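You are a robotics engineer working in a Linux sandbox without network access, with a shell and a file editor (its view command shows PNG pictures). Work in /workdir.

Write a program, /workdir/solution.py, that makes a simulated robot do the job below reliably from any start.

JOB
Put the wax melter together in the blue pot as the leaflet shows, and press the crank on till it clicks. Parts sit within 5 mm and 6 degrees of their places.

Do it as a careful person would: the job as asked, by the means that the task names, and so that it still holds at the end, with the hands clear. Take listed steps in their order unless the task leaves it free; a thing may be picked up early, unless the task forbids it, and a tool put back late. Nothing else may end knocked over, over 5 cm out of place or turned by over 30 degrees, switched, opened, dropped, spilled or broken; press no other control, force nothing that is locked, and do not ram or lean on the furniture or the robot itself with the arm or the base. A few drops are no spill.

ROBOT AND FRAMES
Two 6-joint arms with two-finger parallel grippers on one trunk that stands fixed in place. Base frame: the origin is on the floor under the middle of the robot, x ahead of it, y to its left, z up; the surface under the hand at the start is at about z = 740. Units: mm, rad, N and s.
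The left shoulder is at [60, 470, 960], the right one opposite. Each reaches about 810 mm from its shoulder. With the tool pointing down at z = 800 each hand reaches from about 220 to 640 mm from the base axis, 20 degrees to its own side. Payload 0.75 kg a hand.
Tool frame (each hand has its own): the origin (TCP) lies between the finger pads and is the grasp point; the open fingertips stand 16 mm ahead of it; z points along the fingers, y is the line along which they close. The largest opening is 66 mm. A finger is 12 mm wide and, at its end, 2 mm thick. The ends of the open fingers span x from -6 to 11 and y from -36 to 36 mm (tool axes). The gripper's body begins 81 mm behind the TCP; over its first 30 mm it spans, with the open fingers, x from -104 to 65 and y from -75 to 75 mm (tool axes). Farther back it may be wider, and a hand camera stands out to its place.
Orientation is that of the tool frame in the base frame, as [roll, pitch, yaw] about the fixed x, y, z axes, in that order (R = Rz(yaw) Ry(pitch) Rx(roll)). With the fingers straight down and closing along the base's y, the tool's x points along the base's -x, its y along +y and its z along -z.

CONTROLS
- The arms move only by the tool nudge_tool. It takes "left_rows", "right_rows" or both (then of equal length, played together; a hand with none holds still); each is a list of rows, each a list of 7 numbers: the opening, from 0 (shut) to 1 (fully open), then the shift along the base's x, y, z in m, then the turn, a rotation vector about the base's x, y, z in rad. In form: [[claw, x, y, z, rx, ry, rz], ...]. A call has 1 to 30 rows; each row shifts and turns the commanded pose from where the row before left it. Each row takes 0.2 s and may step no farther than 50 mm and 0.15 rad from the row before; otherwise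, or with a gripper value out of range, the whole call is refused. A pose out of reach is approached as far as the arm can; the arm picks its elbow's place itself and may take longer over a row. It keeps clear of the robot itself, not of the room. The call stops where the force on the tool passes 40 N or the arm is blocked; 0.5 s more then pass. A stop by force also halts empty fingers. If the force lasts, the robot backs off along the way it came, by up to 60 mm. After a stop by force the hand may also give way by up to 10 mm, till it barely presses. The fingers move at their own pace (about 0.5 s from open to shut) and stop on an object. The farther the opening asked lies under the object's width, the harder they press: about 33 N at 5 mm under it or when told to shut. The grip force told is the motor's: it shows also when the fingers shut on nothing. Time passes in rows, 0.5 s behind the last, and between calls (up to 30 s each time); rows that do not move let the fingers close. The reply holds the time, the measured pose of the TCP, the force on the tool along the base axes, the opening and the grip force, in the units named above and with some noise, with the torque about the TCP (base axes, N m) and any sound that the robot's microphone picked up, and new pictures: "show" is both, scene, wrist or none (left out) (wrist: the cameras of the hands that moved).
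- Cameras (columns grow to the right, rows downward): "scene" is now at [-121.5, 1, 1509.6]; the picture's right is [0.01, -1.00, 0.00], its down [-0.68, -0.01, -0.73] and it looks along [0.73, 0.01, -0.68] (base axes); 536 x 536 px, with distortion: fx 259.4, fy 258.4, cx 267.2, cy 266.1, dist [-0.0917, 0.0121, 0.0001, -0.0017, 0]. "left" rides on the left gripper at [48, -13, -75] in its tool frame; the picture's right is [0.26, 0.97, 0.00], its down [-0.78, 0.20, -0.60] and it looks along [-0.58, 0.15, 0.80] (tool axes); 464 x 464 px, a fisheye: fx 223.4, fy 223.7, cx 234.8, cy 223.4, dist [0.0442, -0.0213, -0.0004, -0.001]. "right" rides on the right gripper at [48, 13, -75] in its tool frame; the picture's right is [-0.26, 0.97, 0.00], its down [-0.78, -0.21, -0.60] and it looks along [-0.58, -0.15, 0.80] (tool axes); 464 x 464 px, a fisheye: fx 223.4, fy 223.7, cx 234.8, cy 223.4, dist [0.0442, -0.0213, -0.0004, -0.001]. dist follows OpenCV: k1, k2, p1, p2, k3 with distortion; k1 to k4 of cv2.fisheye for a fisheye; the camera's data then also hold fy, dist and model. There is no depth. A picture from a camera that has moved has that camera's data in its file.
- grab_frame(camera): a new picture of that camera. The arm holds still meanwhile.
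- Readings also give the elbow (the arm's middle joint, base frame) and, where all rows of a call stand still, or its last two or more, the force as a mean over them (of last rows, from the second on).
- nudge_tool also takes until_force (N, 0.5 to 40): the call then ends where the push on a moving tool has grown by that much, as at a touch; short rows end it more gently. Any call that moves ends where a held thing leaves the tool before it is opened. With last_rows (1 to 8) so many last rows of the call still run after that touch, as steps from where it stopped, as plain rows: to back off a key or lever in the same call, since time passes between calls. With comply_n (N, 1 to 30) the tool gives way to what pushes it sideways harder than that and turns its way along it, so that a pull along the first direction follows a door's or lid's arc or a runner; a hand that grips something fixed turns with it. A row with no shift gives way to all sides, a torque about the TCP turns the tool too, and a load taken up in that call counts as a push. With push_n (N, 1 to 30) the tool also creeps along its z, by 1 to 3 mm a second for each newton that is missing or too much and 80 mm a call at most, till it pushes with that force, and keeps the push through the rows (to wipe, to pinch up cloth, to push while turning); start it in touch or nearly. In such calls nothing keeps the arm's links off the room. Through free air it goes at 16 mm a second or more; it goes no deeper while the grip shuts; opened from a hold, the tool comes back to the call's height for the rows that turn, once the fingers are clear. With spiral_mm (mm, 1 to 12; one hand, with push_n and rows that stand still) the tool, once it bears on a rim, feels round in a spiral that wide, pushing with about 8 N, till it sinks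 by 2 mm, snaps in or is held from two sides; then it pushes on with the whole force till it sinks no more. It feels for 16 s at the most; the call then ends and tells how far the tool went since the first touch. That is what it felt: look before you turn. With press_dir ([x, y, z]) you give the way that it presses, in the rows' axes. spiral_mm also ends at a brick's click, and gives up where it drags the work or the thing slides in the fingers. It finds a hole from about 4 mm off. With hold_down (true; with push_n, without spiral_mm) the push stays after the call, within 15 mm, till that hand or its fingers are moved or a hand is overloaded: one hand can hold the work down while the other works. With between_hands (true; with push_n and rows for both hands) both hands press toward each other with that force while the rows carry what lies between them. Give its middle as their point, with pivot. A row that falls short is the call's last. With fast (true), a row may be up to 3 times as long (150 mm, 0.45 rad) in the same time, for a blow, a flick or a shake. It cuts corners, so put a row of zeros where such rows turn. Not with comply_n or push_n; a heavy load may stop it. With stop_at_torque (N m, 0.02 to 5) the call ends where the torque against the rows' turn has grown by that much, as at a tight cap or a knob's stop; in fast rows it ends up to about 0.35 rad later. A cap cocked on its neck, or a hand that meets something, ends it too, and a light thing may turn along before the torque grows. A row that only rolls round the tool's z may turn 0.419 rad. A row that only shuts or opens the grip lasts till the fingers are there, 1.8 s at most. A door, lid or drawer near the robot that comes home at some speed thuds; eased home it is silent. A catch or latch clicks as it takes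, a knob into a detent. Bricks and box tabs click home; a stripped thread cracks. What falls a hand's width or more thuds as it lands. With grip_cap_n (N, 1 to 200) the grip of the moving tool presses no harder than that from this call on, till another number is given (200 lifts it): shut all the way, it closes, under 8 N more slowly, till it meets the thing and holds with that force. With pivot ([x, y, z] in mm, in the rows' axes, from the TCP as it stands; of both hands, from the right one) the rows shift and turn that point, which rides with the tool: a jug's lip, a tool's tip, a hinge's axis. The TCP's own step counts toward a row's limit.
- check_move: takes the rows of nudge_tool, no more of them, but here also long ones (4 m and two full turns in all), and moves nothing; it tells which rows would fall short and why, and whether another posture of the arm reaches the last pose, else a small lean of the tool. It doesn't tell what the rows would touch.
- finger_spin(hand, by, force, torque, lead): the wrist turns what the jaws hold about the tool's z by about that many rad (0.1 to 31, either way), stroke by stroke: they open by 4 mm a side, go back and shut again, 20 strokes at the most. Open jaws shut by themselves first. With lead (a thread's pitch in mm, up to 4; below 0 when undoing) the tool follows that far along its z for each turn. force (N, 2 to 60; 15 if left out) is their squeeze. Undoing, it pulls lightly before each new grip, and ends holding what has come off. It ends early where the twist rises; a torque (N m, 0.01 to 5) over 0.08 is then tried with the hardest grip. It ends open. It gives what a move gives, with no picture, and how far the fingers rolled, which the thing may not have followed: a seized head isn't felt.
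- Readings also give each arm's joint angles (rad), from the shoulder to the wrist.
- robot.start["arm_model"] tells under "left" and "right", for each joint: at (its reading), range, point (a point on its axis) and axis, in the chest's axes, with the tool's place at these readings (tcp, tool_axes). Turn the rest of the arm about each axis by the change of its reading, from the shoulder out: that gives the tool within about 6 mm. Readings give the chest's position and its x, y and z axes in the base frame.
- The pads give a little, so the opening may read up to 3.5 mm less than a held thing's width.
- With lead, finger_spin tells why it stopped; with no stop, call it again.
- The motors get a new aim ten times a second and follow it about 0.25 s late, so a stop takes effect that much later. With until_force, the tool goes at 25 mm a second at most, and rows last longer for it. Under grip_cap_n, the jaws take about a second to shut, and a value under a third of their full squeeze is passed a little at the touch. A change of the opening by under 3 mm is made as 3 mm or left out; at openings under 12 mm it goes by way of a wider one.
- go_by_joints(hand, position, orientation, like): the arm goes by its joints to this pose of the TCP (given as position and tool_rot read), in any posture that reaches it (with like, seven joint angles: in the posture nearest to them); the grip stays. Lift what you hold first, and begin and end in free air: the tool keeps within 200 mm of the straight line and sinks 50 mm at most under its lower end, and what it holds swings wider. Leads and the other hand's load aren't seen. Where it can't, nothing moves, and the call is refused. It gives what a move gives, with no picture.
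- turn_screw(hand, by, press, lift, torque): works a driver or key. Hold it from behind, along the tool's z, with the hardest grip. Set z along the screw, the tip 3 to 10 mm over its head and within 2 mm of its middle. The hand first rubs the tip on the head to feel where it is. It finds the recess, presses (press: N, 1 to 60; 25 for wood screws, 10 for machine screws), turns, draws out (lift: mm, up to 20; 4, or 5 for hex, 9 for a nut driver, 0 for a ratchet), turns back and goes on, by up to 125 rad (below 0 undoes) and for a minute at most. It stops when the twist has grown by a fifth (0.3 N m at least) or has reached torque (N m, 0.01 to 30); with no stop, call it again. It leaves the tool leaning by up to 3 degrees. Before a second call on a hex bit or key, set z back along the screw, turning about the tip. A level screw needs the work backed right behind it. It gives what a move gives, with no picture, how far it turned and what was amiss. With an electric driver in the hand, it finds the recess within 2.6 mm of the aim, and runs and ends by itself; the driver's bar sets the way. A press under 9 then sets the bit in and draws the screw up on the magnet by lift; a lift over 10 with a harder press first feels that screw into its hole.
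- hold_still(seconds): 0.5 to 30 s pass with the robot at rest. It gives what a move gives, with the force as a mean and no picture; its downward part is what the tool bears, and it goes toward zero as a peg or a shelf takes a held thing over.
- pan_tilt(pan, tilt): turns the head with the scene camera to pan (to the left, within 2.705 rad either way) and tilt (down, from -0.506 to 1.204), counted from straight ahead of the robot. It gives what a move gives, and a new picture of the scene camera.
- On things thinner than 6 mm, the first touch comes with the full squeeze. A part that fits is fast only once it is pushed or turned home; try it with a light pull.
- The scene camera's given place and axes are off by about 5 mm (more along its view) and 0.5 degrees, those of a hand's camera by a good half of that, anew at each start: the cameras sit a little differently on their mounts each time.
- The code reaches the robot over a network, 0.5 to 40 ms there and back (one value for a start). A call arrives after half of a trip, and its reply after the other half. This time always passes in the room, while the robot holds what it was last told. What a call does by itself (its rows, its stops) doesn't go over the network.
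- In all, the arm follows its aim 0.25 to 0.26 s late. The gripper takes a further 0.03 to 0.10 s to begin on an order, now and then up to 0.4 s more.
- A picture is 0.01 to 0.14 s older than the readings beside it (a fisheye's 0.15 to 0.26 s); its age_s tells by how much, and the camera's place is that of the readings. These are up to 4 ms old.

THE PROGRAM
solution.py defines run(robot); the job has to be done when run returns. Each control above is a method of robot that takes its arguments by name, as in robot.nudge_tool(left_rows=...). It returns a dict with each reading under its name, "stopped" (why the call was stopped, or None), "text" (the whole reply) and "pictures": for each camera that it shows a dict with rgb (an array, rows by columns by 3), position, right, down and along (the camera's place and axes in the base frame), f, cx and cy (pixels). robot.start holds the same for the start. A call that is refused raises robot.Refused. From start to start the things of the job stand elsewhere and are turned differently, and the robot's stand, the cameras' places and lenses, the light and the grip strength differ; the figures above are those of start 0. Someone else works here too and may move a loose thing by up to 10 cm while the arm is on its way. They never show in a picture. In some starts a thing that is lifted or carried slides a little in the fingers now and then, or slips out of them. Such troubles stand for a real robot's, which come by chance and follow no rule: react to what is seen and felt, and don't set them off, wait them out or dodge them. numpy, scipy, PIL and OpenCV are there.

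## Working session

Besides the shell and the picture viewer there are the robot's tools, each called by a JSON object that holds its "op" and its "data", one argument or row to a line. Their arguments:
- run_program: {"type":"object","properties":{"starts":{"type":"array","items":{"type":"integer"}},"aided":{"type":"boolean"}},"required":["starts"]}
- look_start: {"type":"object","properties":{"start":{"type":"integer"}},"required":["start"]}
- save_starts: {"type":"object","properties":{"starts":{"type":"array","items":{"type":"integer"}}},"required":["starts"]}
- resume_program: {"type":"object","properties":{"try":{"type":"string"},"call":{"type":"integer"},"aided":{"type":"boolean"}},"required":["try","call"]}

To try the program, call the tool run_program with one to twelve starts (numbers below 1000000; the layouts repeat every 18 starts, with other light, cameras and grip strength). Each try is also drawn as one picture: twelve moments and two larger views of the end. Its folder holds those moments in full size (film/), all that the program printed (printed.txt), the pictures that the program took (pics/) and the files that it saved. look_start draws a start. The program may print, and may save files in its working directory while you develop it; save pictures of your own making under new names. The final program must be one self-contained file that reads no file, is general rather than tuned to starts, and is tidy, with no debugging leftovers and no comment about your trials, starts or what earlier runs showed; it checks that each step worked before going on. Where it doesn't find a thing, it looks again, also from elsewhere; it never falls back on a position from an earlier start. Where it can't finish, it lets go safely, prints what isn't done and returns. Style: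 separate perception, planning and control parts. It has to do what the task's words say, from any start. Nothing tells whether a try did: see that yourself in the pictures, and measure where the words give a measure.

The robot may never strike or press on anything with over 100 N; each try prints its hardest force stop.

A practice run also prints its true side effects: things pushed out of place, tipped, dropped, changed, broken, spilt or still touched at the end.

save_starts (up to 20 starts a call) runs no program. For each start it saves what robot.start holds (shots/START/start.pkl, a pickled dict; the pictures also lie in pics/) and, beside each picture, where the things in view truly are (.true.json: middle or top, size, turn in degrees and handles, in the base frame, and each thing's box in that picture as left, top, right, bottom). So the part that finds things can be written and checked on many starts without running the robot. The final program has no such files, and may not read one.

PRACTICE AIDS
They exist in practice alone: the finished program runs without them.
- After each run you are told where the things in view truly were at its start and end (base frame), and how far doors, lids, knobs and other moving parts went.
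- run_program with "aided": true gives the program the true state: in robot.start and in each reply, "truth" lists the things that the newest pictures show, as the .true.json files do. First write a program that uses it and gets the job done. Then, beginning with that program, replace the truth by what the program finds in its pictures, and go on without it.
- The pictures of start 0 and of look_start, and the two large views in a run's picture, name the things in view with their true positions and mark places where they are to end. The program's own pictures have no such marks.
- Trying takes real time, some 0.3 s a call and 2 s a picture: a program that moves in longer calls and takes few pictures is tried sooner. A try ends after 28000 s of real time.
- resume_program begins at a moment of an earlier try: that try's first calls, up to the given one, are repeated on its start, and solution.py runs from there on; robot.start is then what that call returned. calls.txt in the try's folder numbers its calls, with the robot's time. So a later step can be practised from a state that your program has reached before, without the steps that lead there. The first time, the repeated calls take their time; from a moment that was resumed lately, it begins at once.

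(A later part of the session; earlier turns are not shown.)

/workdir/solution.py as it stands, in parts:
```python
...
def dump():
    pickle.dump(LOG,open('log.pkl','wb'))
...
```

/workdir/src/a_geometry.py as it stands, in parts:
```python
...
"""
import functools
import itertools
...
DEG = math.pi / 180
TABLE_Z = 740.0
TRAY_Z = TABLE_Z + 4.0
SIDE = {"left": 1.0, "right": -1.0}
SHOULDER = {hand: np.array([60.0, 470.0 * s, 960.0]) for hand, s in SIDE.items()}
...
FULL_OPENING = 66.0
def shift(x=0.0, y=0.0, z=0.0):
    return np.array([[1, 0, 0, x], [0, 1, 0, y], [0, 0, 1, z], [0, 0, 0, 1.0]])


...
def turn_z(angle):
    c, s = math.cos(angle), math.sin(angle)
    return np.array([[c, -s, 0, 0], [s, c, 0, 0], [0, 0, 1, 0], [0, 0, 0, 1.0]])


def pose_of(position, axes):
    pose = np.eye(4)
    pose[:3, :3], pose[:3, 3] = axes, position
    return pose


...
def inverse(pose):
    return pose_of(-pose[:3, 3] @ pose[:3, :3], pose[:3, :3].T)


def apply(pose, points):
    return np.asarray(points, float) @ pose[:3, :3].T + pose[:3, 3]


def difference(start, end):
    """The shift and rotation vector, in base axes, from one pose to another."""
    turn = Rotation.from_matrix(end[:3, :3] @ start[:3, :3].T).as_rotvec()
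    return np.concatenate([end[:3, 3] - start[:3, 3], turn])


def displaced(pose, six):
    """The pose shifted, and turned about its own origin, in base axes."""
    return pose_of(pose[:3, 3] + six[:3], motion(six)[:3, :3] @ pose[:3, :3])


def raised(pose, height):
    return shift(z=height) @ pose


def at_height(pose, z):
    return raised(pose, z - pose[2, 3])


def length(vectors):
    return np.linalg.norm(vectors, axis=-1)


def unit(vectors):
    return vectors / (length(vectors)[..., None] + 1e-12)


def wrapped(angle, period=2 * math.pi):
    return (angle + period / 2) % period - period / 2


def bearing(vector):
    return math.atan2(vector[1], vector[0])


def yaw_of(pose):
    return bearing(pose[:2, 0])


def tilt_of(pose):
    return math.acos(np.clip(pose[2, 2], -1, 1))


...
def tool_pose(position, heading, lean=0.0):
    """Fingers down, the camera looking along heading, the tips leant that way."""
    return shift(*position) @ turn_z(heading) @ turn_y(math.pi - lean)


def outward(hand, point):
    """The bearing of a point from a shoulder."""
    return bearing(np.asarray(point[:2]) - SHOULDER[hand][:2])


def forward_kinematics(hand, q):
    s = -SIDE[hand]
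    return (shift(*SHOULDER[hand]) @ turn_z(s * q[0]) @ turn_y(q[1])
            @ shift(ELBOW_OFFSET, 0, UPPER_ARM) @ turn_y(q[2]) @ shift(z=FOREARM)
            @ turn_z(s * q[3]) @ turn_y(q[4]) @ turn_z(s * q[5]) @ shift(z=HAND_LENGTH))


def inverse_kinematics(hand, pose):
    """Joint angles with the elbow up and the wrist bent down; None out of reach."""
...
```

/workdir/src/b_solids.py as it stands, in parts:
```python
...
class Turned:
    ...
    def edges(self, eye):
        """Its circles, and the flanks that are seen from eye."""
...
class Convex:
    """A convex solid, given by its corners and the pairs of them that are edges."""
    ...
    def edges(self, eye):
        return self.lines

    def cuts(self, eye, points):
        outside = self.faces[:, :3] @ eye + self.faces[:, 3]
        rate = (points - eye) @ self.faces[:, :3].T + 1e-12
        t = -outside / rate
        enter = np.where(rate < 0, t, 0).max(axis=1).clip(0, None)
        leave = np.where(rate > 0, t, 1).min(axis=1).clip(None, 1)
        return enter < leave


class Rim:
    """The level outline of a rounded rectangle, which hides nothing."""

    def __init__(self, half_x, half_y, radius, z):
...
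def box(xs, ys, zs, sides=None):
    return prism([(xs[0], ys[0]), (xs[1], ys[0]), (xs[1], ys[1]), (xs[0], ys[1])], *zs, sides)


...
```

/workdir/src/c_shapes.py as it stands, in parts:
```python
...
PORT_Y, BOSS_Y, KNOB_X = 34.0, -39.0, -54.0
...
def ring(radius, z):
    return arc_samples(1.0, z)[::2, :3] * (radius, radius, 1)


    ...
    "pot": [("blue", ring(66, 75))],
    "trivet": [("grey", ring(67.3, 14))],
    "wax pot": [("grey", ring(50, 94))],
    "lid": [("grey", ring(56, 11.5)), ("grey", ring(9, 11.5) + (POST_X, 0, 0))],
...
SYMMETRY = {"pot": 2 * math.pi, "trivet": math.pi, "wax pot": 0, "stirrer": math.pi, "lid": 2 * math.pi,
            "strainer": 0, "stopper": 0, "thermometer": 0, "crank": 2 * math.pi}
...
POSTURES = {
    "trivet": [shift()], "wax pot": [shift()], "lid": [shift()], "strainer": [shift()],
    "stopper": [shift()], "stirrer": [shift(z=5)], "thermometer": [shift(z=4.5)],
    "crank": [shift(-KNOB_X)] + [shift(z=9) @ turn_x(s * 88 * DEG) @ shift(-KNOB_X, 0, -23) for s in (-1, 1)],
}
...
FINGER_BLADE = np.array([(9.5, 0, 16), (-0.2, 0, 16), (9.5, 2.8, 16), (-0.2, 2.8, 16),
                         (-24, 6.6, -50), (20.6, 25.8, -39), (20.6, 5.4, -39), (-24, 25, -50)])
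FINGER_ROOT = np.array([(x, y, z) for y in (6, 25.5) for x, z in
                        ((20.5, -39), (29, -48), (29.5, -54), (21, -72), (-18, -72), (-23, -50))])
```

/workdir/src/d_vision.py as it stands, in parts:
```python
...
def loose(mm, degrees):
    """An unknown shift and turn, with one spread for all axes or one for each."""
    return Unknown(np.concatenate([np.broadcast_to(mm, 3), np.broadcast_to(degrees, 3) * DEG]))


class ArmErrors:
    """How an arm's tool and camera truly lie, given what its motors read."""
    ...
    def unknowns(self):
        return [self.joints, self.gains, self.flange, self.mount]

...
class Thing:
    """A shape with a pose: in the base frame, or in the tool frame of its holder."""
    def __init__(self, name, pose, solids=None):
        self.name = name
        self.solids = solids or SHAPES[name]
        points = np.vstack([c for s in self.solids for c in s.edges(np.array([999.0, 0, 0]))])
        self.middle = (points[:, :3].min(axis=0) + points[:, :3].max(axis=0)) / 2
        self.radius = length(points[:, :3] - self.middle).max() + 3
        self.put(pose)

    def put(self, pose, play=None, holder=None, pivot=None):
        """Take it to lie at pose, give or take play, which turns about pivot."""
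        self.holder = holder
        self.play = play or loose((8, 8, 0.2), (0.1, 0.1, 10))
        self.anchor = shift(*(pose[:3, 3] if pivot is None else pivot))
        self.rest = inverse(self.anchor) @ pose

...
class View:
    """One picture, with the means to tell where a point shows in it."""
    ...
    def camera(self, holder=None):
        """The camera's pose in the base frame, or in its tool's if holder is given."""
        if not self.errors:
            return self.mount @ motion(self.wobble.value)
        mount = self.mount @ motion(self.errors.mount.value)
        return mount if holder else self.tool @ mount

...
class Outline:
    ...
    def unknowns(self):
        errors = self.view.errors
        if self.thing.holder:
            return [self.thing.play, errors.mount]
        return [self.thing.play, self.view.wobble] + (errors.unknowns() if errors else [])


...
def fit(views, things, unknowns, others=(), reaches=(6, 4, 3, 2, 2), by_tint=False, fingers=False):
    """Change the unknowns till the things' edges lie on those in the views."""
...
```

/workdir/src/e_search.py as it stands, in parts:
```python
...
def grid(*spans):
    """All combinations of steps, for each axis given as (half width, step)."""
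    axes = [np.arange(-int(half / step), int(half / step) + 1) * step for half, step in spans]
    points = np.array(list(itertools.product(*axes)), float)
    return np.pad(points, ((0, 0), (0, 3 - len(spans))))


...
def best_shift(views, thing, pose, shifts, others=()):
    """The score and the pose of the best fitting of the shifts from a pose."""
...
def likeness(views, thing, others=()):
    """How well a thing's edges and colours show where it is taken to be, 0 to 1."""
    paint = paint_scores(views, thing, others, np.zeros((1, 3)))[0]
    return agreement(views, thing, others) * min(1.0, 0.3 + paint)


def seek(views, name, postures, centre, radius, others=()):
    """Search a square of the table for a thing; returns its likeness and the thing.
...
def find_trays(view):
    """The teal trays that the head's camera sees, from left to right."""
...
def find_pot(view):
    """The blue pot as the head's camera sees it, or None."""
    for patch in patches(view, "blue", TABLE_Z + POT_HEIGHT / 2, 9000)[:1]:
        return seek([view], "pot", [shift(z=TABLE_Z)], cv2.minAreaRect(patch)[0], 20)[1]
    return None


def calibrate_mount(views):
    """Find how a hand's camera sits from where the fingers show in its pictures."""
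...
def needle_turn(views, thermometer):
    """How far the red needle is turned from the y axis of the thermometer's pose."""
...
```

View /workdir/m1.png

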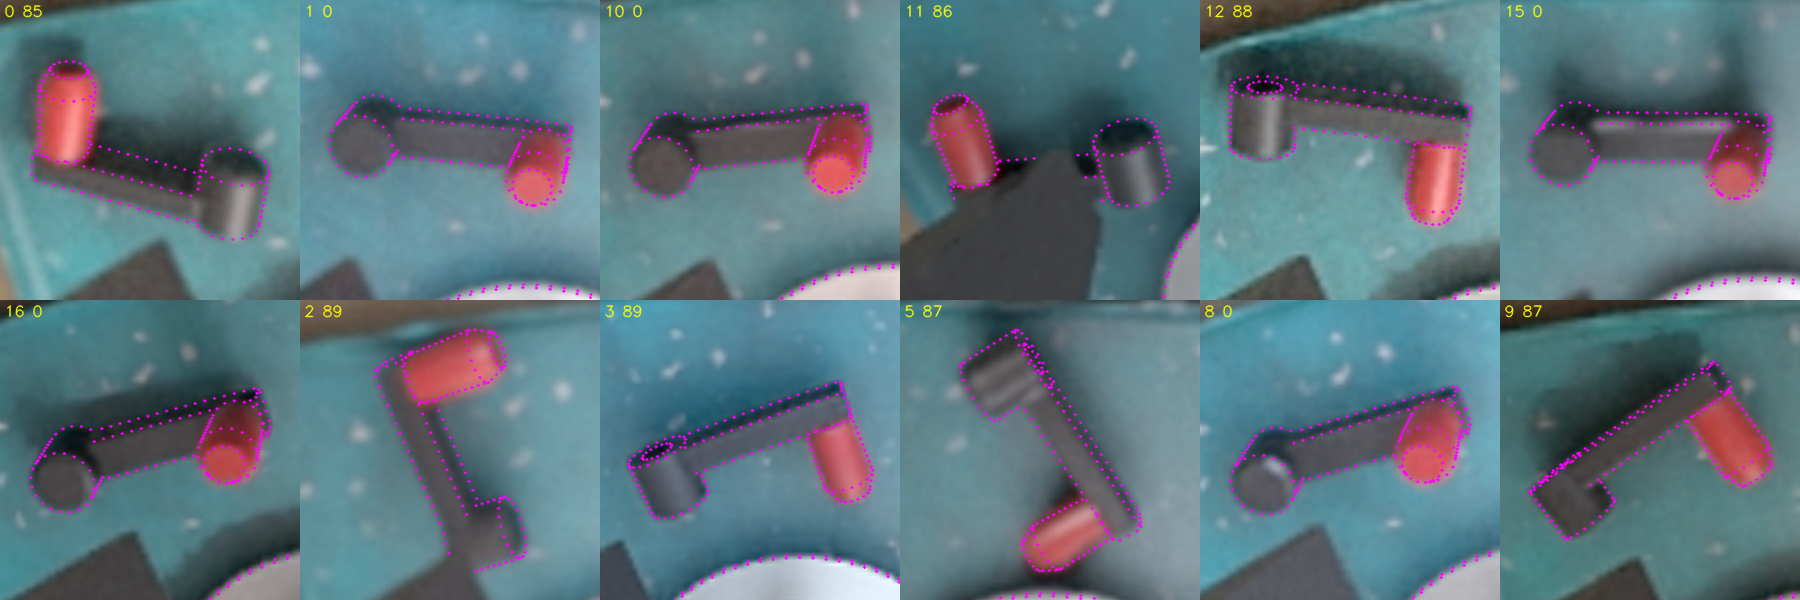

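```bash
cd /workdir && python3 - <<'EOF'
s=open('src/c_shapes.py').read()
s=s.replace('''    "trivet": [("grey", ring(67.3, 14))],\n''','')
s=s.rstrip()+'''
PAD = np.array([4.7, 0.0, 11.0])

# The rest of the hand: its body, the camera, the bracket opposite and the wrist.
HAND = [box((-35, 35), (-72, 72), (-125, -74)), box((30, 66), (-30, 30), (-110, -62)),
        box((-104, -30), (-30, 30), (-150, -81)), box((-40, 40), (-40, 40), (-230, -125))]


'''
open('src/c_shapes.py','w').write(s)
s=open('src/b_solids.py').read()
s=s.replace('''        return enter < leave
''','''        return enter < leave

    def distances(self, points):
        """Roughly how far outside of it the points lie."""
        return (points @ self.faces[:, :3].T + self.faces[:, 3]).max(axis=1)
''')
open('src/b_solids.py','w').write(s)
s=open('src/a_geometry.py').read()
s=s.rstrip()+'''


def jacobian(hand, q):
    here = forward_kinematics(hand, q)
    return np.array([difference(here, forward_kinematics(hand, q + 1e-5 * e)) for e in np.eye(6)]).T / 1e-5


'''
open('src/a_geometry.py','w').write(s)
EOF
cat > src/g_control.py <<'EOF'
# =============================================================================
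# Control
# =============================================================================

# For each joint: N m per rad of lead, the lead that its friction takes, and its sag.
STIFFNESS = np.array([43.0, 265.0, 227.0, 10.0, 37.0, 10.0])
FRICTION = np.array([5, 10, 5, 3, 3, 4]) / 1000
SAG = np.array([0, 14, 6, 0, 1, 0]) / 1000


class Arm:
    """One soft arm.  Poses given to it and read from it are true poses of the tool."""

    def __init__(self, robot, hand):
        self.robot, self.hand = robot, hand
        self.errors = ArmErrors(hand)
        self.heard = ""
        self.read(robot.start)
        self.claw = FULL_OPENING
        self.bias, self.side = -SAG, np.zeros(6)
        self.goal, self.command = self.q, self.q + self.bias

    def read(self, reply):
        axes = Rotation.from_euler("xyz", reply[self.hand + "_tool_rot"]).as_matrix()
        self.reading = pose_of(reply[self.hand + "_position"], axes)
        self.q = inverse_kinematics(self.hand, self.reading)
        self.opening = reply[self.hand + "_gripper_width"]
        self.force = np.array(reply.get(self.hand + "_mean force", reply[self.hand + "_ft_force"]))
        self.heard += reply.get("text", "").lower()

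    @property
    def tool(self):
        return self.errors.tool(self.q)

    def nudge(self, steps, **options):
        rows = [[self.claw / FULL_OPENING, *map(float, step / (1000, 1000, 1000, 1, 1, 1))] for step in steps]
        for first in range(0, len(rows), 30):
            reply = self.robot.nudge_tool(**{self.hand + "_rows": rows[first:first + 30]}, **options)
            self.read(reply)
            if reply["stopped"]:
                self.goal, self.command = self.q, self.q + self.bias
                raise Trouble(f"the {self.hand} arm was stopped: {reply['stopped']}")
        return reply

    def look(self):
        reply = self.nudge([np.zeros(6)], show="wrist")
        return View(reply["pictures"][self.hand], self.errors, self.reading, self.opening)

    def grip(self, opening, **options):
        self.claw = float(np.clip(opening, 0, FULL_OPENING))
        self.nudge([np.zeros(6)] * 3, **options)

    def angles(self, pose):
        q = self.errors.angles(pose)
        if q is None:
            raise Trouble(f"a place is out of the {self.hand} arm's reach")
        return q

    def follow(self, path, extra=0.0):
        """Pass through joint angles, leading each joint by its sag and friction."""
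        steps = []
        for q in path:
            self.side = np.clip(self.side + (q - self.goal) / 0.003, -1, 1)
            command = q + self.bias + self.side * FRICTION + extra
            step = difference(*(forward_kinematics(self.hand, c) for c in (self.command, command)))
            count = int(max(length(step[:3]) / 48, length(step[3:]) / 0.145)) + 1
            steps += [step / count] * count
            self.goal, self.command = q, command
        self.nudge(steps + [np.zeros(6)])

    def slide(self, pose, pace=15.0):
        """Move in a straight line, by pace mm a row."""
        start = self.errors.tool(self.goal)
        way = difference(start, pose)
        count = int(max(length(way[:3]), 200 * length(way[3:])) / pace) + 1
        self.follow([self.angles(displaced(start, way * (k + 1) / count)) for k in range(count)])

    def swing(self, pose, pace=0.12):
        """Move joint by joint, by pace rad a row, without dipping on the way."""
        first, last = self.goal, self.angles(pose)
        count = int(np.max(abs(last - first) * (1.8, 1.5, 1, 1, 1, 1)) / pace) + 1
        heights = np.linspace(self.errors.tool(first)[2, 3], pose[2, 3], count + 1)
        path = []
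        for q, z in zip(np.linspace(first, last, count + 1)[1:-1], heights[1:]):
            between = self.errors.tool(q)
            path.append(self.angles(within_reach(self.errors, at_height(between, max(z, between[2, 3])))))
        self.follow(path + [last])

    def miss(self, pose, point):
        """From where a point of the tool frame is to where it would be at pose."""
        return apply(pose, point) - apply(self.tool, point)

    def correct(self):
        """Learn from how far the joints have come to rest from their goal."""
        error = self.goal - self.q
        self.bias = np.clip(self.bias + 0.6 * error, -0.08, 0.08)
        self.side = np.clip(self.side + error / 0.008, -1, 1)

    def settle(self, pose, point=PAD, tolerance=1.0):
        """In free air, bring a point of the tool frame to where it would be at pose."""
        self.slide(pose)
        for _ in range(10):
            if length(self.miss(pose, point) * (1, 1, 0.6)) < tolerance and abs(self.goal - self.q).max() < 0.02:
                break
            self.correct()
            self.follow([self.goal])

    def press(self, force, point):
        """Bear with a force, given in base axes, on a point of the tool frame."""
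        lever = self.tool[:3, :3] @ point
        torques = np.concatenate([force, np.cross(lever, force)]) @ jacobian(self.hand, self.goal) / 1000
        self.follow([self.goal], torques / STIFFNESS)


EOF
cat > src/f_planning.py <<'EOF'
# =============================================================================
# Planning
# =============================================================================


class Trouble(Exception):
    """A step cannot go on as planned."""


# Where a part belongs on its base, how far it slides in, and how thick it is
# where it is held.
Fitting = collections.namedtuple("Fitting", "base seat depth width")
FITTINGS = {
    "trivet": Fitting("pot", shift(z=3), 82, 10),
    "wax pot": Fitting("pot", shift(z=18), 67, 2),
    "stirrer": Fitting("wax pot", shift(z=3), 27, 8),
    "lid": Fitting("wax pot", shift(z=85.5), 60, 20),
    "strainer": Fitting("lid", shift(0, PORT_Y, -8.5), 20, 40),
    "stopper": Fitting("strainer", shift(z=23.5), 9, 14),
    "thermometer": Fitting("lid", shift(0, BOSS_Y, -34), 59, 30),
    "crank": Fitting("stirrer", shift(z=131), 11, 20),
}
ANY_TURN = ("wax pot", "strainer", "stopper")
AROUND = np.arange(-180, 180, 15) * DEG
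LEANS = np.array([0, 4, -4, 8, -8, 12, -12, 17, -17, 23, -23, 30, -30]) * DEG


def on_wall(radius, z, angles):
    return [((radius * math.cos(a), radius * math.sin(a), z), a + s * math.pi / 2)
            for a in angles for s in (-1, 1)]


# Where on each thing the pads may close, and the heading of the tool there.
HOLDS = {
    "pot": on_wall(73.8, 77, [a for a in AROUND if abs(a) > 0.7]),
    "trivet": [((0, y, 7.5), s * math.pi / 2) for y in (0, -12, 12, -24, 24) for s in (-1, 1)],
    "wax pot": on_wall(59.1, 82, AROUND),
    "stirrer": [((0, 0, 120), a) for a in AROUND],
    "lid": [((0, 0, 33), a) for a in AROUND],
    "strainer": [((0, 0, 27), a) for a in AROUND],
    "stopper": [((0, 0, 18), a) for a in AROUND],
    "thermometer": [((0, 0, 65), a) for a in AROUND],
    "crank": [((0, 0, 11), a) for a in AROUND if abs(math.sin(a)) < 0.6],
}

Transfer = collections.namedtuple("Transfer", "cost grasp goal")


def grasp_at(point, heading, lean):
    return tool_pose(point, heading, lean) @ shift(*-PAD)


def awkwardness(errors, pose):
    """A cost for the arm's posture at a pose; infinite where it cannot go."""
    q = errors.angles(pose)
    if q is None or q[1] > 1.19 or q[2] < 0.43 or abs(q[3]) > 1.7 or not 0.25 < q[4] < 2.13 or abs(q[5]) > 2.95:
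        return math.inf
    return 8 * max(0.8 - q[2], 0) ** 2 + 0.05 * q[5] ** 2 + 5 * max(abs(q[5]) - 2.7, q[4] - 2.0, q[1] - 1.1, 0)


def within_reach(errors, pose):
    """The pose, leant outward as little as the arm needs to get there."""
    away = outward(errors.hand, pose[:3, 3])
    for lean in np.arange(0, 70, 2) * DEG:
        leant = displaced(pose, np.array([0, 0, 0, math.sin(away), -math.cos(away), 0]) * lean)
        q = errors.angles(leant)
        if q is not None and q[2] > 0.43 and q[4] < 2.13:
            return leant
    raise Trouble(f"a place is out of the {errors.hand} arm's reach")


def viewpoint(errors, target, roll, lean, z):
    """A pose at height z whose camera looks at the target, or as near to it as it can."""
    hand, target = errors.hand, np.array(target, float)
    for _ in range(40):
        pose = tool_pose(target, outward(hand, target) - SIDE[hand] * roll, lean)
        sight = pose[:3, :3] @ (-0.55, 0.15 * SIDE[hand], 0.82)
        pose[:3, 3] += sight * (z - target[2]) / sight[2]
        if awkwardness(errors, pose) < math.inf:
            return pose
        away = target[:2] - SHOULDER[hand][:2]
        target[:2] += 15 * unit(away) * np.sign(400 - length(away))
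    raise Trouble(f"the {hand} camera cannot be brought to bear")


class Obstacles:
    """The edges of the things that stand about, as points."""

    def __init__(self, things):
        eye = np.array([999.0, 0, 0])
        self.groups = [apply(thing.pose, np.vstack(solid.edges(eye))[:, :3])
                       for thing in things if not thing.holder for solid in thing.solids if solid.edges(eye)]
        self.points = np.vstack(self.groups)
        self.starts = np.cumsum([0] + [len(group) for group in self.groups[:-1]])

    def crowding(self, pose, opening):
        """A cost for how near the hand comes to them at a pose."""
        points = apply(inverse(pose), self.points)
        folded = np.column_stack([points[:, 0], abs(points[:, 1]) - opening / 2, points[:, 2]])
        gaps = np.min([s.distances(points) for s in HAND] + [s.distances(folded) for s in FINGER], axis=0)
        gaps = np.minimum.reduceat(gaps, self.starts)
        return (3 * np.clip(1 - gaps / 14, 0, None) ** 2 + 20 * (gaps < 0)).sum()

    def top_along(self, start, end, margin):
        """The height of the highest of them near the line from start to end."""
        way, points = end[:2] - start[:2], self.points[:, :2] - start[:2]
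        share = np.clip(points @ way / (way @ way + 1e-6), 0, 1)
        near = length(points - share[:, None] * way) < margin + 0.2 * length(way)
        return self.points[near, 2].max(initial=TABLE_Z + 15)


def plan_transfer(errors, thing, goals, holds, opening, lifts, obstacles, leans=LEANS):
    """The best grasp for bringing a thing to one of the goals.

    The arm has to reach it at both ends, and lifts[0] and lifts[1] above them.
    """
    options = []
    for (point, heading), lean in itertools.product(holds, leans):
        grasp = grasp_at(point, heading, lean)
        cost = abs(lean) / 0.2 + length(point[:2]) / 40 \
            + max(awkwardness(errors, raised(thing.pose @ grasp, h)) for h in (0, lifts[0]))
        for goal in goals if cost < math.inf else ():
            there = max(awkwardness(errors, raised(goal @ grasp, h)) for h in (0, lifts[1]))
            options.append(Transfer(cost + there, grasp, goal))
    best = Transfer(math.inf, None, None)
    for cost, grasp, goal in sorted(options, key=lambda option: option.cost)[:1500]:
        if cost >= best.cost:
            break
        cost += sum(obstacles.crowding(pose @ grasp, opening) for pose in (thing.pose, goal))
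        if cost < best.cost:
            best = Transfer(cost, grasp, goal)
    return best


def work_spot(pot, trays):
    """The place between the trays where both arms reach down into the pot best."""
    corners = np.vstack([apply(tray.pose, grid((150, 150), (125, 125))) for tray in trays])
    sides = ConvexHull(corners[:, :2]).equations
    spots = pot.position + grid((300, 4), (200, 4))
    free = (spots[:, :2] @ sides[:, :2].T + sides[:, 2]).max(axis=1) < -50
    for tray in trays:
        free &= length(np.maximum(abs(apply(inverse(tray.pose), spots)[:, :2]) - (150, 125), 0)) > 92
    if not free.any():
        raise Trouble("there is no room for the pot within reach")
    left, right = (length((spots - SHOULDER[hand])[:, :2]) for hand in ("left", "right"))
    cost = np.maximum(np.maximum(left - 20, right), 520) + 0.05 * length(spots - pot.position)
    return spots[np.where(free, cost, math.inf).argmin()]


EOF
python3 - <<'EOF'
s=open('/workdir/src/c_shapes.py').read()
s=s.replace("PAD = np","FINGER = [Convex(FINGER_BLADE, []), Convex(FINGER_ROOT, [])]\nPAD = np")
open('/workdir/src/c_shapes.py','w').write(s)
s=open('/workdir/src/a_geometry.py').read()
s=s.replace("import functools","import collections\nimport functools")
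open('/workdir/src/a_geometry.py','w').write(s)
EOF
cat > src/h_job.py <<'EOF'
# =============================================================================
# The job
# =============================================================================

# Roll, lean, height and shift along x of the views that calibrate an arm.
CALIBRATION_VIEWS = ((0, -15, 1020, 0), (0, -30, 950, -40), (70, -25, 960, 0), (140, -30, 970, 40),
                     (80, 0, 940, 0), (0, 15, 940, 90), (-80, 0, 940, 0), (-140, -30, 970, -40),
                     (-70, -25, 960, 40))
TRAY_PARTS = {"left": ("wax pot", "trivet", "strainer", "stopper"),
              "right": ("lid", "stirrer", "thermometer", "crank")}


class Job:
    def __init__(self, robot):
        self.robot = robot
        self.arms = {hand: Arm(robot, hand) for hand in SIDE}
        self.things = {}
        self.trays = []
        self.built = ["pot"]

    def everything(self, but=None):
        return [t for t in [*self.things.values(), *self.trays] if t is not but]

    def held(self, arm):
        return next((t for t in self.things.values() if t.holder == arm.hand), None)

    # ---- moving about

    def travel(self, arm, pose):
        """Go up, over whatever stands in the way, and down to a pose."""
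        held, here = self.held(arm), arm.tool
        hang, margin = 16.0, 50.0
        if held:
            points = apply(held.pose, held.points) @ pose[:3, :3].T
            hang, margin = max(hang, -points[:, 2].min()), max(margin, length(points[:, :2]).max() + 15)
        z = Obstacles(self.everything()).top_along(here[:3, 3], pose[:3, 3], margin) + hang + 22
        if here[2, 3] < z - 5:
            arm.slide(within_reach(arm.errors, at_height(here, z)), 25)
        arm.swing(within_reach(arm.errors, at_height(pose, max(z, pose[2, 3]))), 0.08 if held else 0.12)
        if pose[2, 3] < z:
            arm.slide(within_reach(arm.errors, pose), 20)

    def park(self, arm):
        pose = tool_pose((330, 470 * SIDE[arm.hand], 1080), 0)
        if length(difference(arm.tool, pose)[:3]) > 40:
            self.travel(arm, pose) if self.things else arm.swing(pose)

    def use(self, hand):
        for arm in self.arms.values():
            if arm.hand != hand:
                self.park(arm)
        return self.arms[hand]

    # ---- looking

    def survey(self):
        for arm in self.arms.values():
            self.park(arm)
        scene = View(self.robot.pan_tilt(pan=0, tilt=0.92)["pictures"]["scene"])
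        self.trays, pot = find_trays(scene), find_pot(scene)
        self.things["pot"] = pot
        every, pot_views = [], []
        for hand, tray in zip(SIDE, self.trays):
            arm, views = self.use(hand), []
            for roll, lean, z, ahead in CALIBRATION_VIEWS:
                arm.swing(viewpoint(arm.errors, tray.position + (ahead, 0, 6), roll * DEG, lean * DEG, z))
                views.append(arm.look())
            calibrate_mount(views)
            tray.put(tray.pose, loose((10, 10, 0.2), (0.1, 0.1, 2)))
            fit(views, [tray], [arm.errors.joints, tray.play], (), (30, 20, 10, 6, 4), by_tint=True)
            fit(views, [tray], arm.errors.unknowns() + [tray.play], (), (4, 3), fingers=True)
            for name in TRAY_PARTS[hand]:
                postures = [raised(posture, TRAY_Z) for posture in POSTURES[name]]
                score, self.things[name] = seek(views[:8:2], name, postures, tray.position, 140, self.everything())
            for roll, lean, z in ((-50, -10, 950), (40, 0, 945)):
                arm.swing(viewpoint(arm.errors, pot.position + (0, 0, 60), roll * DEG, lean * DEG, z))
                views.append(arm.look())
            score, seen = seek(views[-2:], "pot", [shift(z=TABLE_Z)], pot.position, 110, self.everything(pot))
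            things = [tray, seen] + [self.things[name] for name in TRAY_PARTS[hand]]
            fit(views, things, arm.errors.unknowns() + [t.play for t in things] + [v.wobble for v in views],
                (), (4, 3, 2), fingers=True)
            every.append((arm, things))
        gap = (every[1][1][1].position - every[0][1][1].position)[:2]
        tangents = [SIDE[hand] * np.cross((0, 0, 1), seen.position - SHOULDER[hand])[:2] for hand in SIDE]
        if length(gap) < 30:
            for (arm, things), angle in zip(every, np.linalg.solve(np.transpose(tangents), gap)):
                arm.errors.joints.value[0] -= SIDE[arm.hand] * angle
                about = shift(*SHOULDER[arm.hand])
                for thing in things:
                    thing.put(about @ turn_z(angle) @ inverse(about) @ thing.pose)
        self.things["pot"] = seen
        stirrer, thermometer = self.things["stirrer"], self.things["thermometer"]
        line = unit(thermometer.position - stirrer.position)
        block = Thing("block", shift(*(stirrer.position + 30 * line)[:2], TRAY_Z) @ turn_z(bearing(line) + math.pi / 2))
        fit(views, [block], [block.play], self.everything())
        self.things["block"] = block
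        thermometer.put(thermometer.pose @ turn_z(needle_turn(views, thermometer)))

    def refine(self, views, names):
        """Fit things that have stayed together to the views."""
        things, others = [self.things[name] for name in names], self.everything()
        before = things[0].pose
        moved = best_shift(views, things[0], before, grid((12, 1.5), (12, 1.5)), others)[1] @ inverse(before)
        for thing in things:
            tilt = 4 if thing.name in ("stirrer", "thermometer") else 0.3
            thing.put(moved @ thing.pose, loose((3, 3, 0.7), (tilt, tilt, 5 if SYMMETRY[thing.name] else 0.01)))
        fit(views, things, [thing.play for thing in things], others)
        return [likeness(views, thing, others) for thing in things]

    def inspect(self, arm, pose):
        """Measure what has been built, with the hand turned as it will be at work."""
        views = []
        for aside, height in ((-35, 25), (0, 0)):
            spot = raised(pose @ shift(aside), height)
            self.travel(arm, spot)
            views.append(arm.look())
        return self.refine(views, self.built)

    def regard(self, arm, thing, view):
        """Measure how a thing lies in the fingers."""
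        thing.put(thing.pose, loose((2, 0.7, 2), (2, 3, 2)), arm.hand, PAD)
        fit([view], [thing], [thing.play], self.everything(), (8, 6, 4, 3, 2))
        return likeness([view], thing, self.everything())

    # ---- handling

    def seat_of(self, name):
        fitting = FITTINGS[name]
        position = (self.things[fitting.base].pose @ fitting.seat)[:3, 3]
        return shift(*position) @ turn_z(yaw_of(self.things["pot"].pose))

    def plan(self, name, goals, opening, lifts):
        thing = self.things[name]
        obstacles = Obstacles(self.everything(thing))
        plans = {hand: plan_transfer(arm.errors, thing, goals, HOLDS[name], opening, lifts, obstacles)
                 for hand, arm in self.arms.items()}
        hand = min(plans, key=lambda hand: plans[hand].cost)
        if plans[hand].grasp is None:
            raise Trouble(f"no arm can move the {name} to its place")
        return self.use(hand), plans[hand]

    def pick(self, arm, thing, grasp, width, opening):
        arm.grip(FULL_OPENING)
        top = apply(thing.pose, thing.points)[:, 2].max()
        views = []
        for height in (75, 38):
            self.travel(arm, at_height(thing.pose @ grasp, top + height))
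            views.append(arm.look())
            self.refine(views, [thing.name])
        if thing.name == "thermometer":
            thing.put(thing.pose @ turn_z(needle_turn(views, thing)))
        pose = thing.pose @ grasp
        arm.grip(opening)
        arm.settle(within_reach(arm.errors, at_height(pose, top + 22)), tolerance=2)
        arm.settle(raised(pose, 5))
        arm.settle(pose)
        arm.grip(0)
        thing.put(inverse(arm.tool) @ thing.pose, holder=arm.hand)

    def release(self, arm, thing, opening, lift):
        thing.put(arm.tool @ thing.pose)
        arm.slide(arm.tool)
        arm.grip(opening)
        arm.slide(within_reach(arm.errors, raised(arm.tool, lift)), 10)

    def move_pot(self, spot):
        pot = self.things["pot"]
        goal = pose_of(spot, pot.pose[:3, :3])
        arm, plan = self.plan("pot", [goal], 24, (30, 30))
        self.pick(arm, pot, plan.grasp, 2.4, 24)
        arm.slide(raised(goal @ inverse(pot.pose), 2), 10)
        arm.settle(goal @ inverse(pot.pose), tolerance=6)
        self.release(arm, pot, 20, 35)
        arm.grip(FULL_OPENING)
        views = []
        for roll in (-30, 30):
            self.travel(arm, viewpoint(arm.errors, pot.position + (0, 0, 60), roll * DEG, 0, 950))
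            views.append(arm.look())
        score, self.things["pot"] = seek(views, "pot", [shift(z=TABLE_Z)], pot.position, 60, self.everything(pot))

    def install(self, name):
        thing, fitting = self.things[name], FITTINGS[name]
        turns = AROUND if name in ANY_TURN else (0, math.pi) if SYMMETRY[name] == math.pi else (0,)
        opening = fitting.width + 20
        seat = self.seat_of(name)
        arm, plan = self.plan(name, [seat @ turn_z(a) for a in turns], opening, (40, fitting.depth + 12))
        turn = inverse(seat) @ plan.goal
        over = raised(plan.goal @ plan.grasp, fitting.depth + 12)
        top = Obstacles([self.things[n] for n in self.built]).points[:, 2].max()
        over = at_height(over, max(over[2, 3], top + 42))
        self.inspect(arm, over)
        self.pick(arm, thing, plan.grasp, fitting.width, opening)
        arm.slide(raised(arm.tool, 40), 8)
        self.regard(arm, thing, arm.look())
        seat = self.seat_of(name) @ turn
        self.travel(arm, raised(seat @ inverse(thing.pose), fitting.depth + 22))
        self.regard(arm, thing, arm.look())
        self.insert(arm, thing, seat, fitting.depth)
        self.release(arm, thing, fitting.width + 12, max(40, fitting.depth))
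        self.built.append(name)
        if name in ANY_TURN:
            thing.put(thing.pose @ turn_z(yaw_of(self.things["pot"].pose) - yaw_of(thing.pose)))
        self.travel(arm, over)
        arm.grip(FULL_OPENING)
        self.inspect(arm, over)

    def insert(self, arm, thing, seat, depth):
        pose, foot = seat @ inverse(thing.pose), thing.position
        arm.settle(within_reach(arm.errors, raised(pose, depth + 9)), foot, 1.5)
        arm.settle(within_reach(arm.errors, raised(pose, depth + 4)), foot, 0.7)
        for height in np.linspace(depth - 3, -4, int(depth / 9) + 2):
            arm.slide(within_reach(arm.errors, raised(pose, height)), 5)
            if arm.miss(raised(pose, height), foot)[2] < -7:
                break
        if thing.name == "crank":
            for force in (5, 10, 15, 20, 25, 30):
                arm.press(np.array([0, 0, -force]), foot)
                if "click" in arm.heard:
                    break

    def work(self):
        self.survey()
        self.move_pot(work_spot(self.things["pot"], self.trays))
        for name in FITTINGS:
            self.install(name)
        for arm in self.arms.values():
            self.park(arm)


EOF
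cat > src/z_run.py <<'EOF'
def run(robot):
    job = Job(robot)
    try:
        job.work()
    except (Trouble, robot.Refused) as trouble:
        print("Not finished:", trouble)
EOF
python3 - <<'EOF'
s=open('/workdir/src/d_vision.py').read()
s=s.replace('''        points = np.vstack([c for s in self.solids for c in s.edges(np.array([999.0, 0, 0]))])
        self.middle = (points[:, :3].min(axis=0) + points[:, :3].max(axis=0)) / 2
        self.radius = length(points[:, :3] - self.middle).max() + 3
''','''        self.points = np.vstack([c for s in self.solids for c in s.edges(np.array([999.0, 0, 0]))])[:, :3]
        self.middle = (self.points.min(axis=0) + self.points.max(axis=0)) / 2
        self.radius = length(self.points - self.middle).max() + 3
''')
open('/workdir/src/d_vision.py','w').write(s)
EOF
cat > dev/debug.py <<'EOF'


# ---- development tracing
import pickle, traceback, time
np.set_printoptions(precision=1, suppress=True, linewidth=220)
LOG = []; SNAP = []; TRUTH = {}; DEPTH = [0]
TN = {'pot':'water pot','lid':'melter lid','strainer':'wax strainer','thermometer':'dial thermometer','block':'stirrer block'}
def fv(v, d=1): return ','.join(f'{x:.{d}f}' for x in v)
def fp(p): return f'({fv(p[:3,3])} y{yaw_of(p)/DEG:.1f} t{tilt_of(p)/DEG:.1f})'
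def ft(n):
    t = TRUTH.get(TN.get(n, n))
    return f" T[{fv(t['centre'],0)} z0={t['foot_top_z'][0]:.0f} y{wrapped(t['yaw']+90,360):.0f} t{t['tilt']}]" if t else ''
class Spy:
    def __init__(s, r): s.r = r; s.start = r.start; s.Refused = r.Refused; s.note('start', {}, r.start)
    def note(s, n, k, o):
        LOG.append((n, k, {**o, 'pictures': {c: {a: b for a, b in p.items() if a != 'rgb'} for c, p in o.get('pictures', {}).items()}}))
        if o.get('pictures'): TRUTH.update({t['name']: t for t in o.get('truth', [])})
        extra = [l for l in o.get('text', '').split('\n') if l and not l.startswith(('clock', 'left_', 'right_', 'chest', 'head pan', 'left joints', 'right joints'))]
        if extra and n != 'start': print(f'! {len(LOG)-1}', extra)
    def __getattr__(s, n):
        def f(**k):
            o = getattr(s.r, n)(**k); s.note(n, k, o); return o
        return f
def wrap(cls, name, after=None, before=None):
    if not hasattr(cls, name): return
    old = getattr(cls, name)
    def new(s, *a, **k):
        if before: before(s, *a, **k)
        r = old(s, *a, **k)
        if after: after(s, r, *a, **k)
        return r
    setattr(cls, name, new)
def say(*a): print(f'{len(LOG)-1}', *a)
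def snap(job, views, tag):
    for v in views: SNAP.append((tag, v.call, v.hand, v.camera(), v.camera(v.hand), [(t.name, t.pose, t.holder) for t in job.everything()]))
def _look(s, v): v.call = len(LOG) - 1
wrap(Arm, 'look', _look)
wrap(Arm, 'follow', lambda s, r, *a, **k: print(f'  . {len(LOG)-1} {s.hand[0]} at', fv(s.tool[:3,3]), 'e', fv(s.tool[:3,3]-s.errors.tool(s.goal)[:3,3]), 'eq', fv((s.q-s.goal)*1e3,0), 'lead', fv((s.command-s.q)*1e3,0), 'side', fv(s.side,0), 'F', fv(s.force,0), 'w', s.opening))
wrap(Arm, 'grip', lambda s, r, o, **k: o < 60 and say('grip', round(o), '->', s.opening, LOG[-1][2][s.hand+'_gripper_force']))
def _refine(s, r, views, names, *a, **k):
    snap(s, views, 'refine')
    for n in names: say('  see', n, f'{likeness(views, s.things[n], s.everything()):.2f}', fp(s.things[n].pose) + ft(n))
wrap(Job, 'refine', _refine)
def _r0(s, arm, t, *a): s._before = t.pose
def _regard(s, r, arm, t, view):
    snap(s, [view], 'held'); d = t.pose @ inverse(s._before)
    say('held', t.name, f'{r:.2f}', 'shift', fv(apply(d, PAD)-PAD), 'turn', fv(difference(s._before, t.pose)[3:]/DEG), fp(arm.tool @ t.pose) + ft(t.name))
wrap(Job, 'regard', _regard, _r0)
wrap(Job, 'survey', lambda s, r: [say('found', n, fp(t.pose) + ft(n)) for n, t in s.things.items()] + [say(h, fv(a.errors.joints.value/DEG), fv(a.errors.flange.value[:3])) for h, a in s.arms.items()])
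wrap(Job, 'plan', lambda s, r, n, *a, **k: say('PLAN', n, r[0].hand, f'cost {r[1].cost:.1f} lean {180-tilt_of(r[1].grasp)/DEG:.0f} q', fv(r[0].errors.angles(r[1].goal @ r[1].grasp), 2), 'goal', fp(r[1].goal)))
wrap(Job, 'insert', lambda s, r, arm, t, seat, *a, **k: say('inserted', t.name, r, 'off', fv(difference(seat, arm.tool @ t.pose) / (1,1,1,DEG,DEG,DEG))))
_run = run
def run(robot):
    t0 = time.time()
    try: _run(Spy(robot))
    except Exception: print(traceback.format_exc())
    print('calls', len(LOG), 'clock', LOG[-1][2].get('clock'), 'cpu', round(time.process_time()), 'wall', round(time.time()-t0))
    pickle.dump((LOG, SNAP), open('log.pkl', 'wb'))
EOF
cat > build.sh <<'EOF'
#!/bin/bash
# ./build.sh -> with tracing ; ./build.sh final -> clean
cd /workdir
if [ "$1" = final ]; then cat src/*.py > solution.py; else cat src/*.py dev/debug.py $@ > solution.py; fi
python3 -c "import solution" && wc -l solution.py; rm -rf __pycache__
EOF
chmod +x build.sh; ./build.sh
```

```text
1383 solution.py
```

{"op": "run_program", "data": {
  "starts": [1],
  "aided": true
}}

```text
start 1: the program ran to its end; ended at 764 s after 560 calls; force stops 0; side effects: none; picture: runs/007_start1/film.png
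truly, at the start (base frame, mm): water pot middle [459.0, -23.0, 807.0], turned -129.0 degrees; trivet middle [328.0, 242.0, 751.0], turned -90.0 degrees; wax pot middle [466.0, 306.0, 791.0], turned -90.0 degrees; stirrer middle [289.0, -265.0, 820.0], turned -92.0 degrees; melter lid middle [427.0, -280.0, 766.0], turned -92.0 degrees; wax strainer middle [479.0, 177.0, 760.0], turned -166.0 degrees; stopper middle [313.0, 352.0, 755.0], turned -90.0 degrees; dial thermometer middle [285.0, -355.0, 784.0], turned -92.0 degrees; crank middle [437.0, -391.0, 762.0], turned -92.0 degrees; stirrer block middle [287.0, -294.0, 760.0], turned -92.0 degrees; pot tray middle [398.0, 270.0, 746.0], turned -90.0 degrees; lid tray middle [382.0, -313.0, 746.0], turned -92.0 degrees
truly, at the end (base frame, mm): water pot middle [307.0, -13.0, 807.0], turned -127.0 degrees; trivet middle [299.0, -9.0, 752.0], turned -124.0 degrees; wax pot middle [298.0, -8.0, 807.0], turned -129.0 degrees; stirrer middle [298.0, -7.0, 835.0], turned -123.0 degrees; melter lid middle [314.0, -18.0, 870.0], turned -127.0 degrees; wax strainer middle [477.0, 247.0, 760.0], turned -170.0 degrees; stopper middle [320.0, 19.0, 862.0], turned 156.0 degrees; dial thermometer middle [275.0, -38.0, 848.0], turned -121.0 degrees; crank middle [276.0, 8.0, 914.0], turned -124.0 degrees; stirrer block middle [287.0, -297.0, 760.0], turned -93.0 degrees; lid tray middle [382.0, -313.0, 746.0], turned -92.0 degrees; pot tray middle [398.0, 270.0, 746.0], turned -90.0 degrees
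 2,3,19 w 18.5
  . 544 r at 309.3,-8.6,920.4 e 5.2,0.5,4.9 eq 4,-8,-3,-33,-9,-3 lead -2,36,9,-9,-2,4 side -0,1,1,1,-1,-1 F -2,-3,21 w 18.5
! 545 ['heard: snap']
  . 545 r at 309.1,-8.9,918.2 e 5.1,0.1,2.7 eq 7,-7,3,-40,-15,-4 lead -5,45,9,-11,2,4 side -0,1,1,1,-1,-1 F -1,4,26 w 18.5
  . 546 r at 309.1,-8.9,918.2 e 5.1,0.1,2.7 eq 10,-7,3,-50,-15,-4 lead -8,54,15,-12,-0,5 side -0,1,1,1,-1,-1 F -5,-5,26 w 18.5
546 inserted crank None off 6.3,-0.2,-1.6,-0.4,-3.0,1.2
  . 547 r at 308.6,-8.7,918.7 e -0.6,0.2,0.5 eq 2,-6,8,-2,-9,0 lead 6,-25,-27,-1,7,-0 side 1,-1,1,-1,-1,-1 F 2,3,-2 w 18.5
548 grip 32 -> 32.5 0.0
  . 549 r at 308.5,-6.5,962.7 e 0.0,1.6,3.0 eq 1,2,-14,1,7,-0 lead 7,-33,-15,-4,-3,1 side 1,-1,-1,-1,1,-1 F 4,6,-0 w 32.5
  . 550 r at 302.9,-7.6,968.5 e -0.2,1.4,2.8 eq 2,-3,-4,-1,-2,5 lead 3,-28,-15,4,6,-5 side 1,-1,1,1,1,-1 F 6,10,1 w 32.5
  . 551 r at 302.5,-5.7,956.2 e -0.6,3.3,8.0 eq 3,-7,-15,2,4,2 lead 2,-11,-4,1,-6,-1 side 1,0,1,1,-1,-1 F 2,3,3 w 32.5
  . 553 r at 302.0,-5.7,967.5 e -0.5,0.3,1.8 eq 1,-6,4,1,-4,-0 lead 7,-25,-33,2,9,2 side 1,-1,-1,1,1,-1 F 1,1,-4 w 66.1
  . 554 r at 338.3,-13.9,978.0 e 0.5,-0.5,4.8 eq -0,-11,3,-3,-3,3 lead -2,0,-32,3,7,-3 side -1,1,-1,0,1,-1 F -6,-10,-3 w 66.1
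  . 556 r at 301.6,-5.9,969.5 e -1.6,3.1,3.8 eq 5,-2,-9,0,-1,-1 lead 2,-29,-10,0,-1,10 side 1,-1,1,0,-1,1 F 7,11,2 w 66.1
  . 557 r at 301.3,-6.3,953.7 e -1.8,2.7,5.5 eq 6,-7,-6,-1,-1,3 lead 2,-10,-13,1,-1,5 side 1,0,1,0,-1,1 F -0,-1,-1 w 66.1
558   see pot 0.53 (298.7,-6.7,734.6 y-36.2 t0.5) T[307,-13,807 z0=740 y-37 t0]
558   see trivet 0.00 (294.0,-10.5,745.7 y146.7 t0.7) T[299,-9,752 z0=745 y-34 t0]
558   see wax pot 0.59 (296.9,-7.6,761.9 y-35.1 t0.8) T[298,-8,807 z0=760 y-39 t0]
558   see stirrer 0.00 (295.3,-9.8,764.9 y-32.4 t1.2) T[298,-7,835 z0=764 y-33 t1]
558   see lid 0.78 (298.9,-7.1,849.2 y-36.0 t0.6) T[314,-18,870 z0=848 y-37 t0]
558   see strainer 0.09 (317.8,23.1,840.1 y-36.2 t0.8) T[477,247,760 z0=744 y-80 t0]
558   see stopper 0.53 (317.0,20.2,863.1 y-36.9 t0.8) T[320,19,862 z0=841 y-114 t29]
558   see thermometer 0.67 (267.2,-34.5,814.0 y-37.1 t7.9) T[275,-38,848 z0=813 y-31 t0]
558   see crank 0.55 (301.7,-6.9,894.6 y-32.7 t2.9) T[276,8,914 z0=896 y-34 t1]
  . 559 r at 301.3,-5.7,968.5 e 0.0,0.7,2.3 eq 0,-0,-8,1,5,4 lead 7,-31,-21,-2,-1,4 side 1,-1,-1,-0,1,1 F 0,-0,-3 w 66.1
  . 560 r at 329.5,-470.3,1089.8 e -0.5,-0.3,9.8 eq 2,-20,-15,-4,3,1 lead -4,-11,-4,2,1,-1 side -1,-1,1,-1,1,-1 F 5,2,3 w 66.1
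calls 561 clock 763.7 cpu 47 wall 632
```

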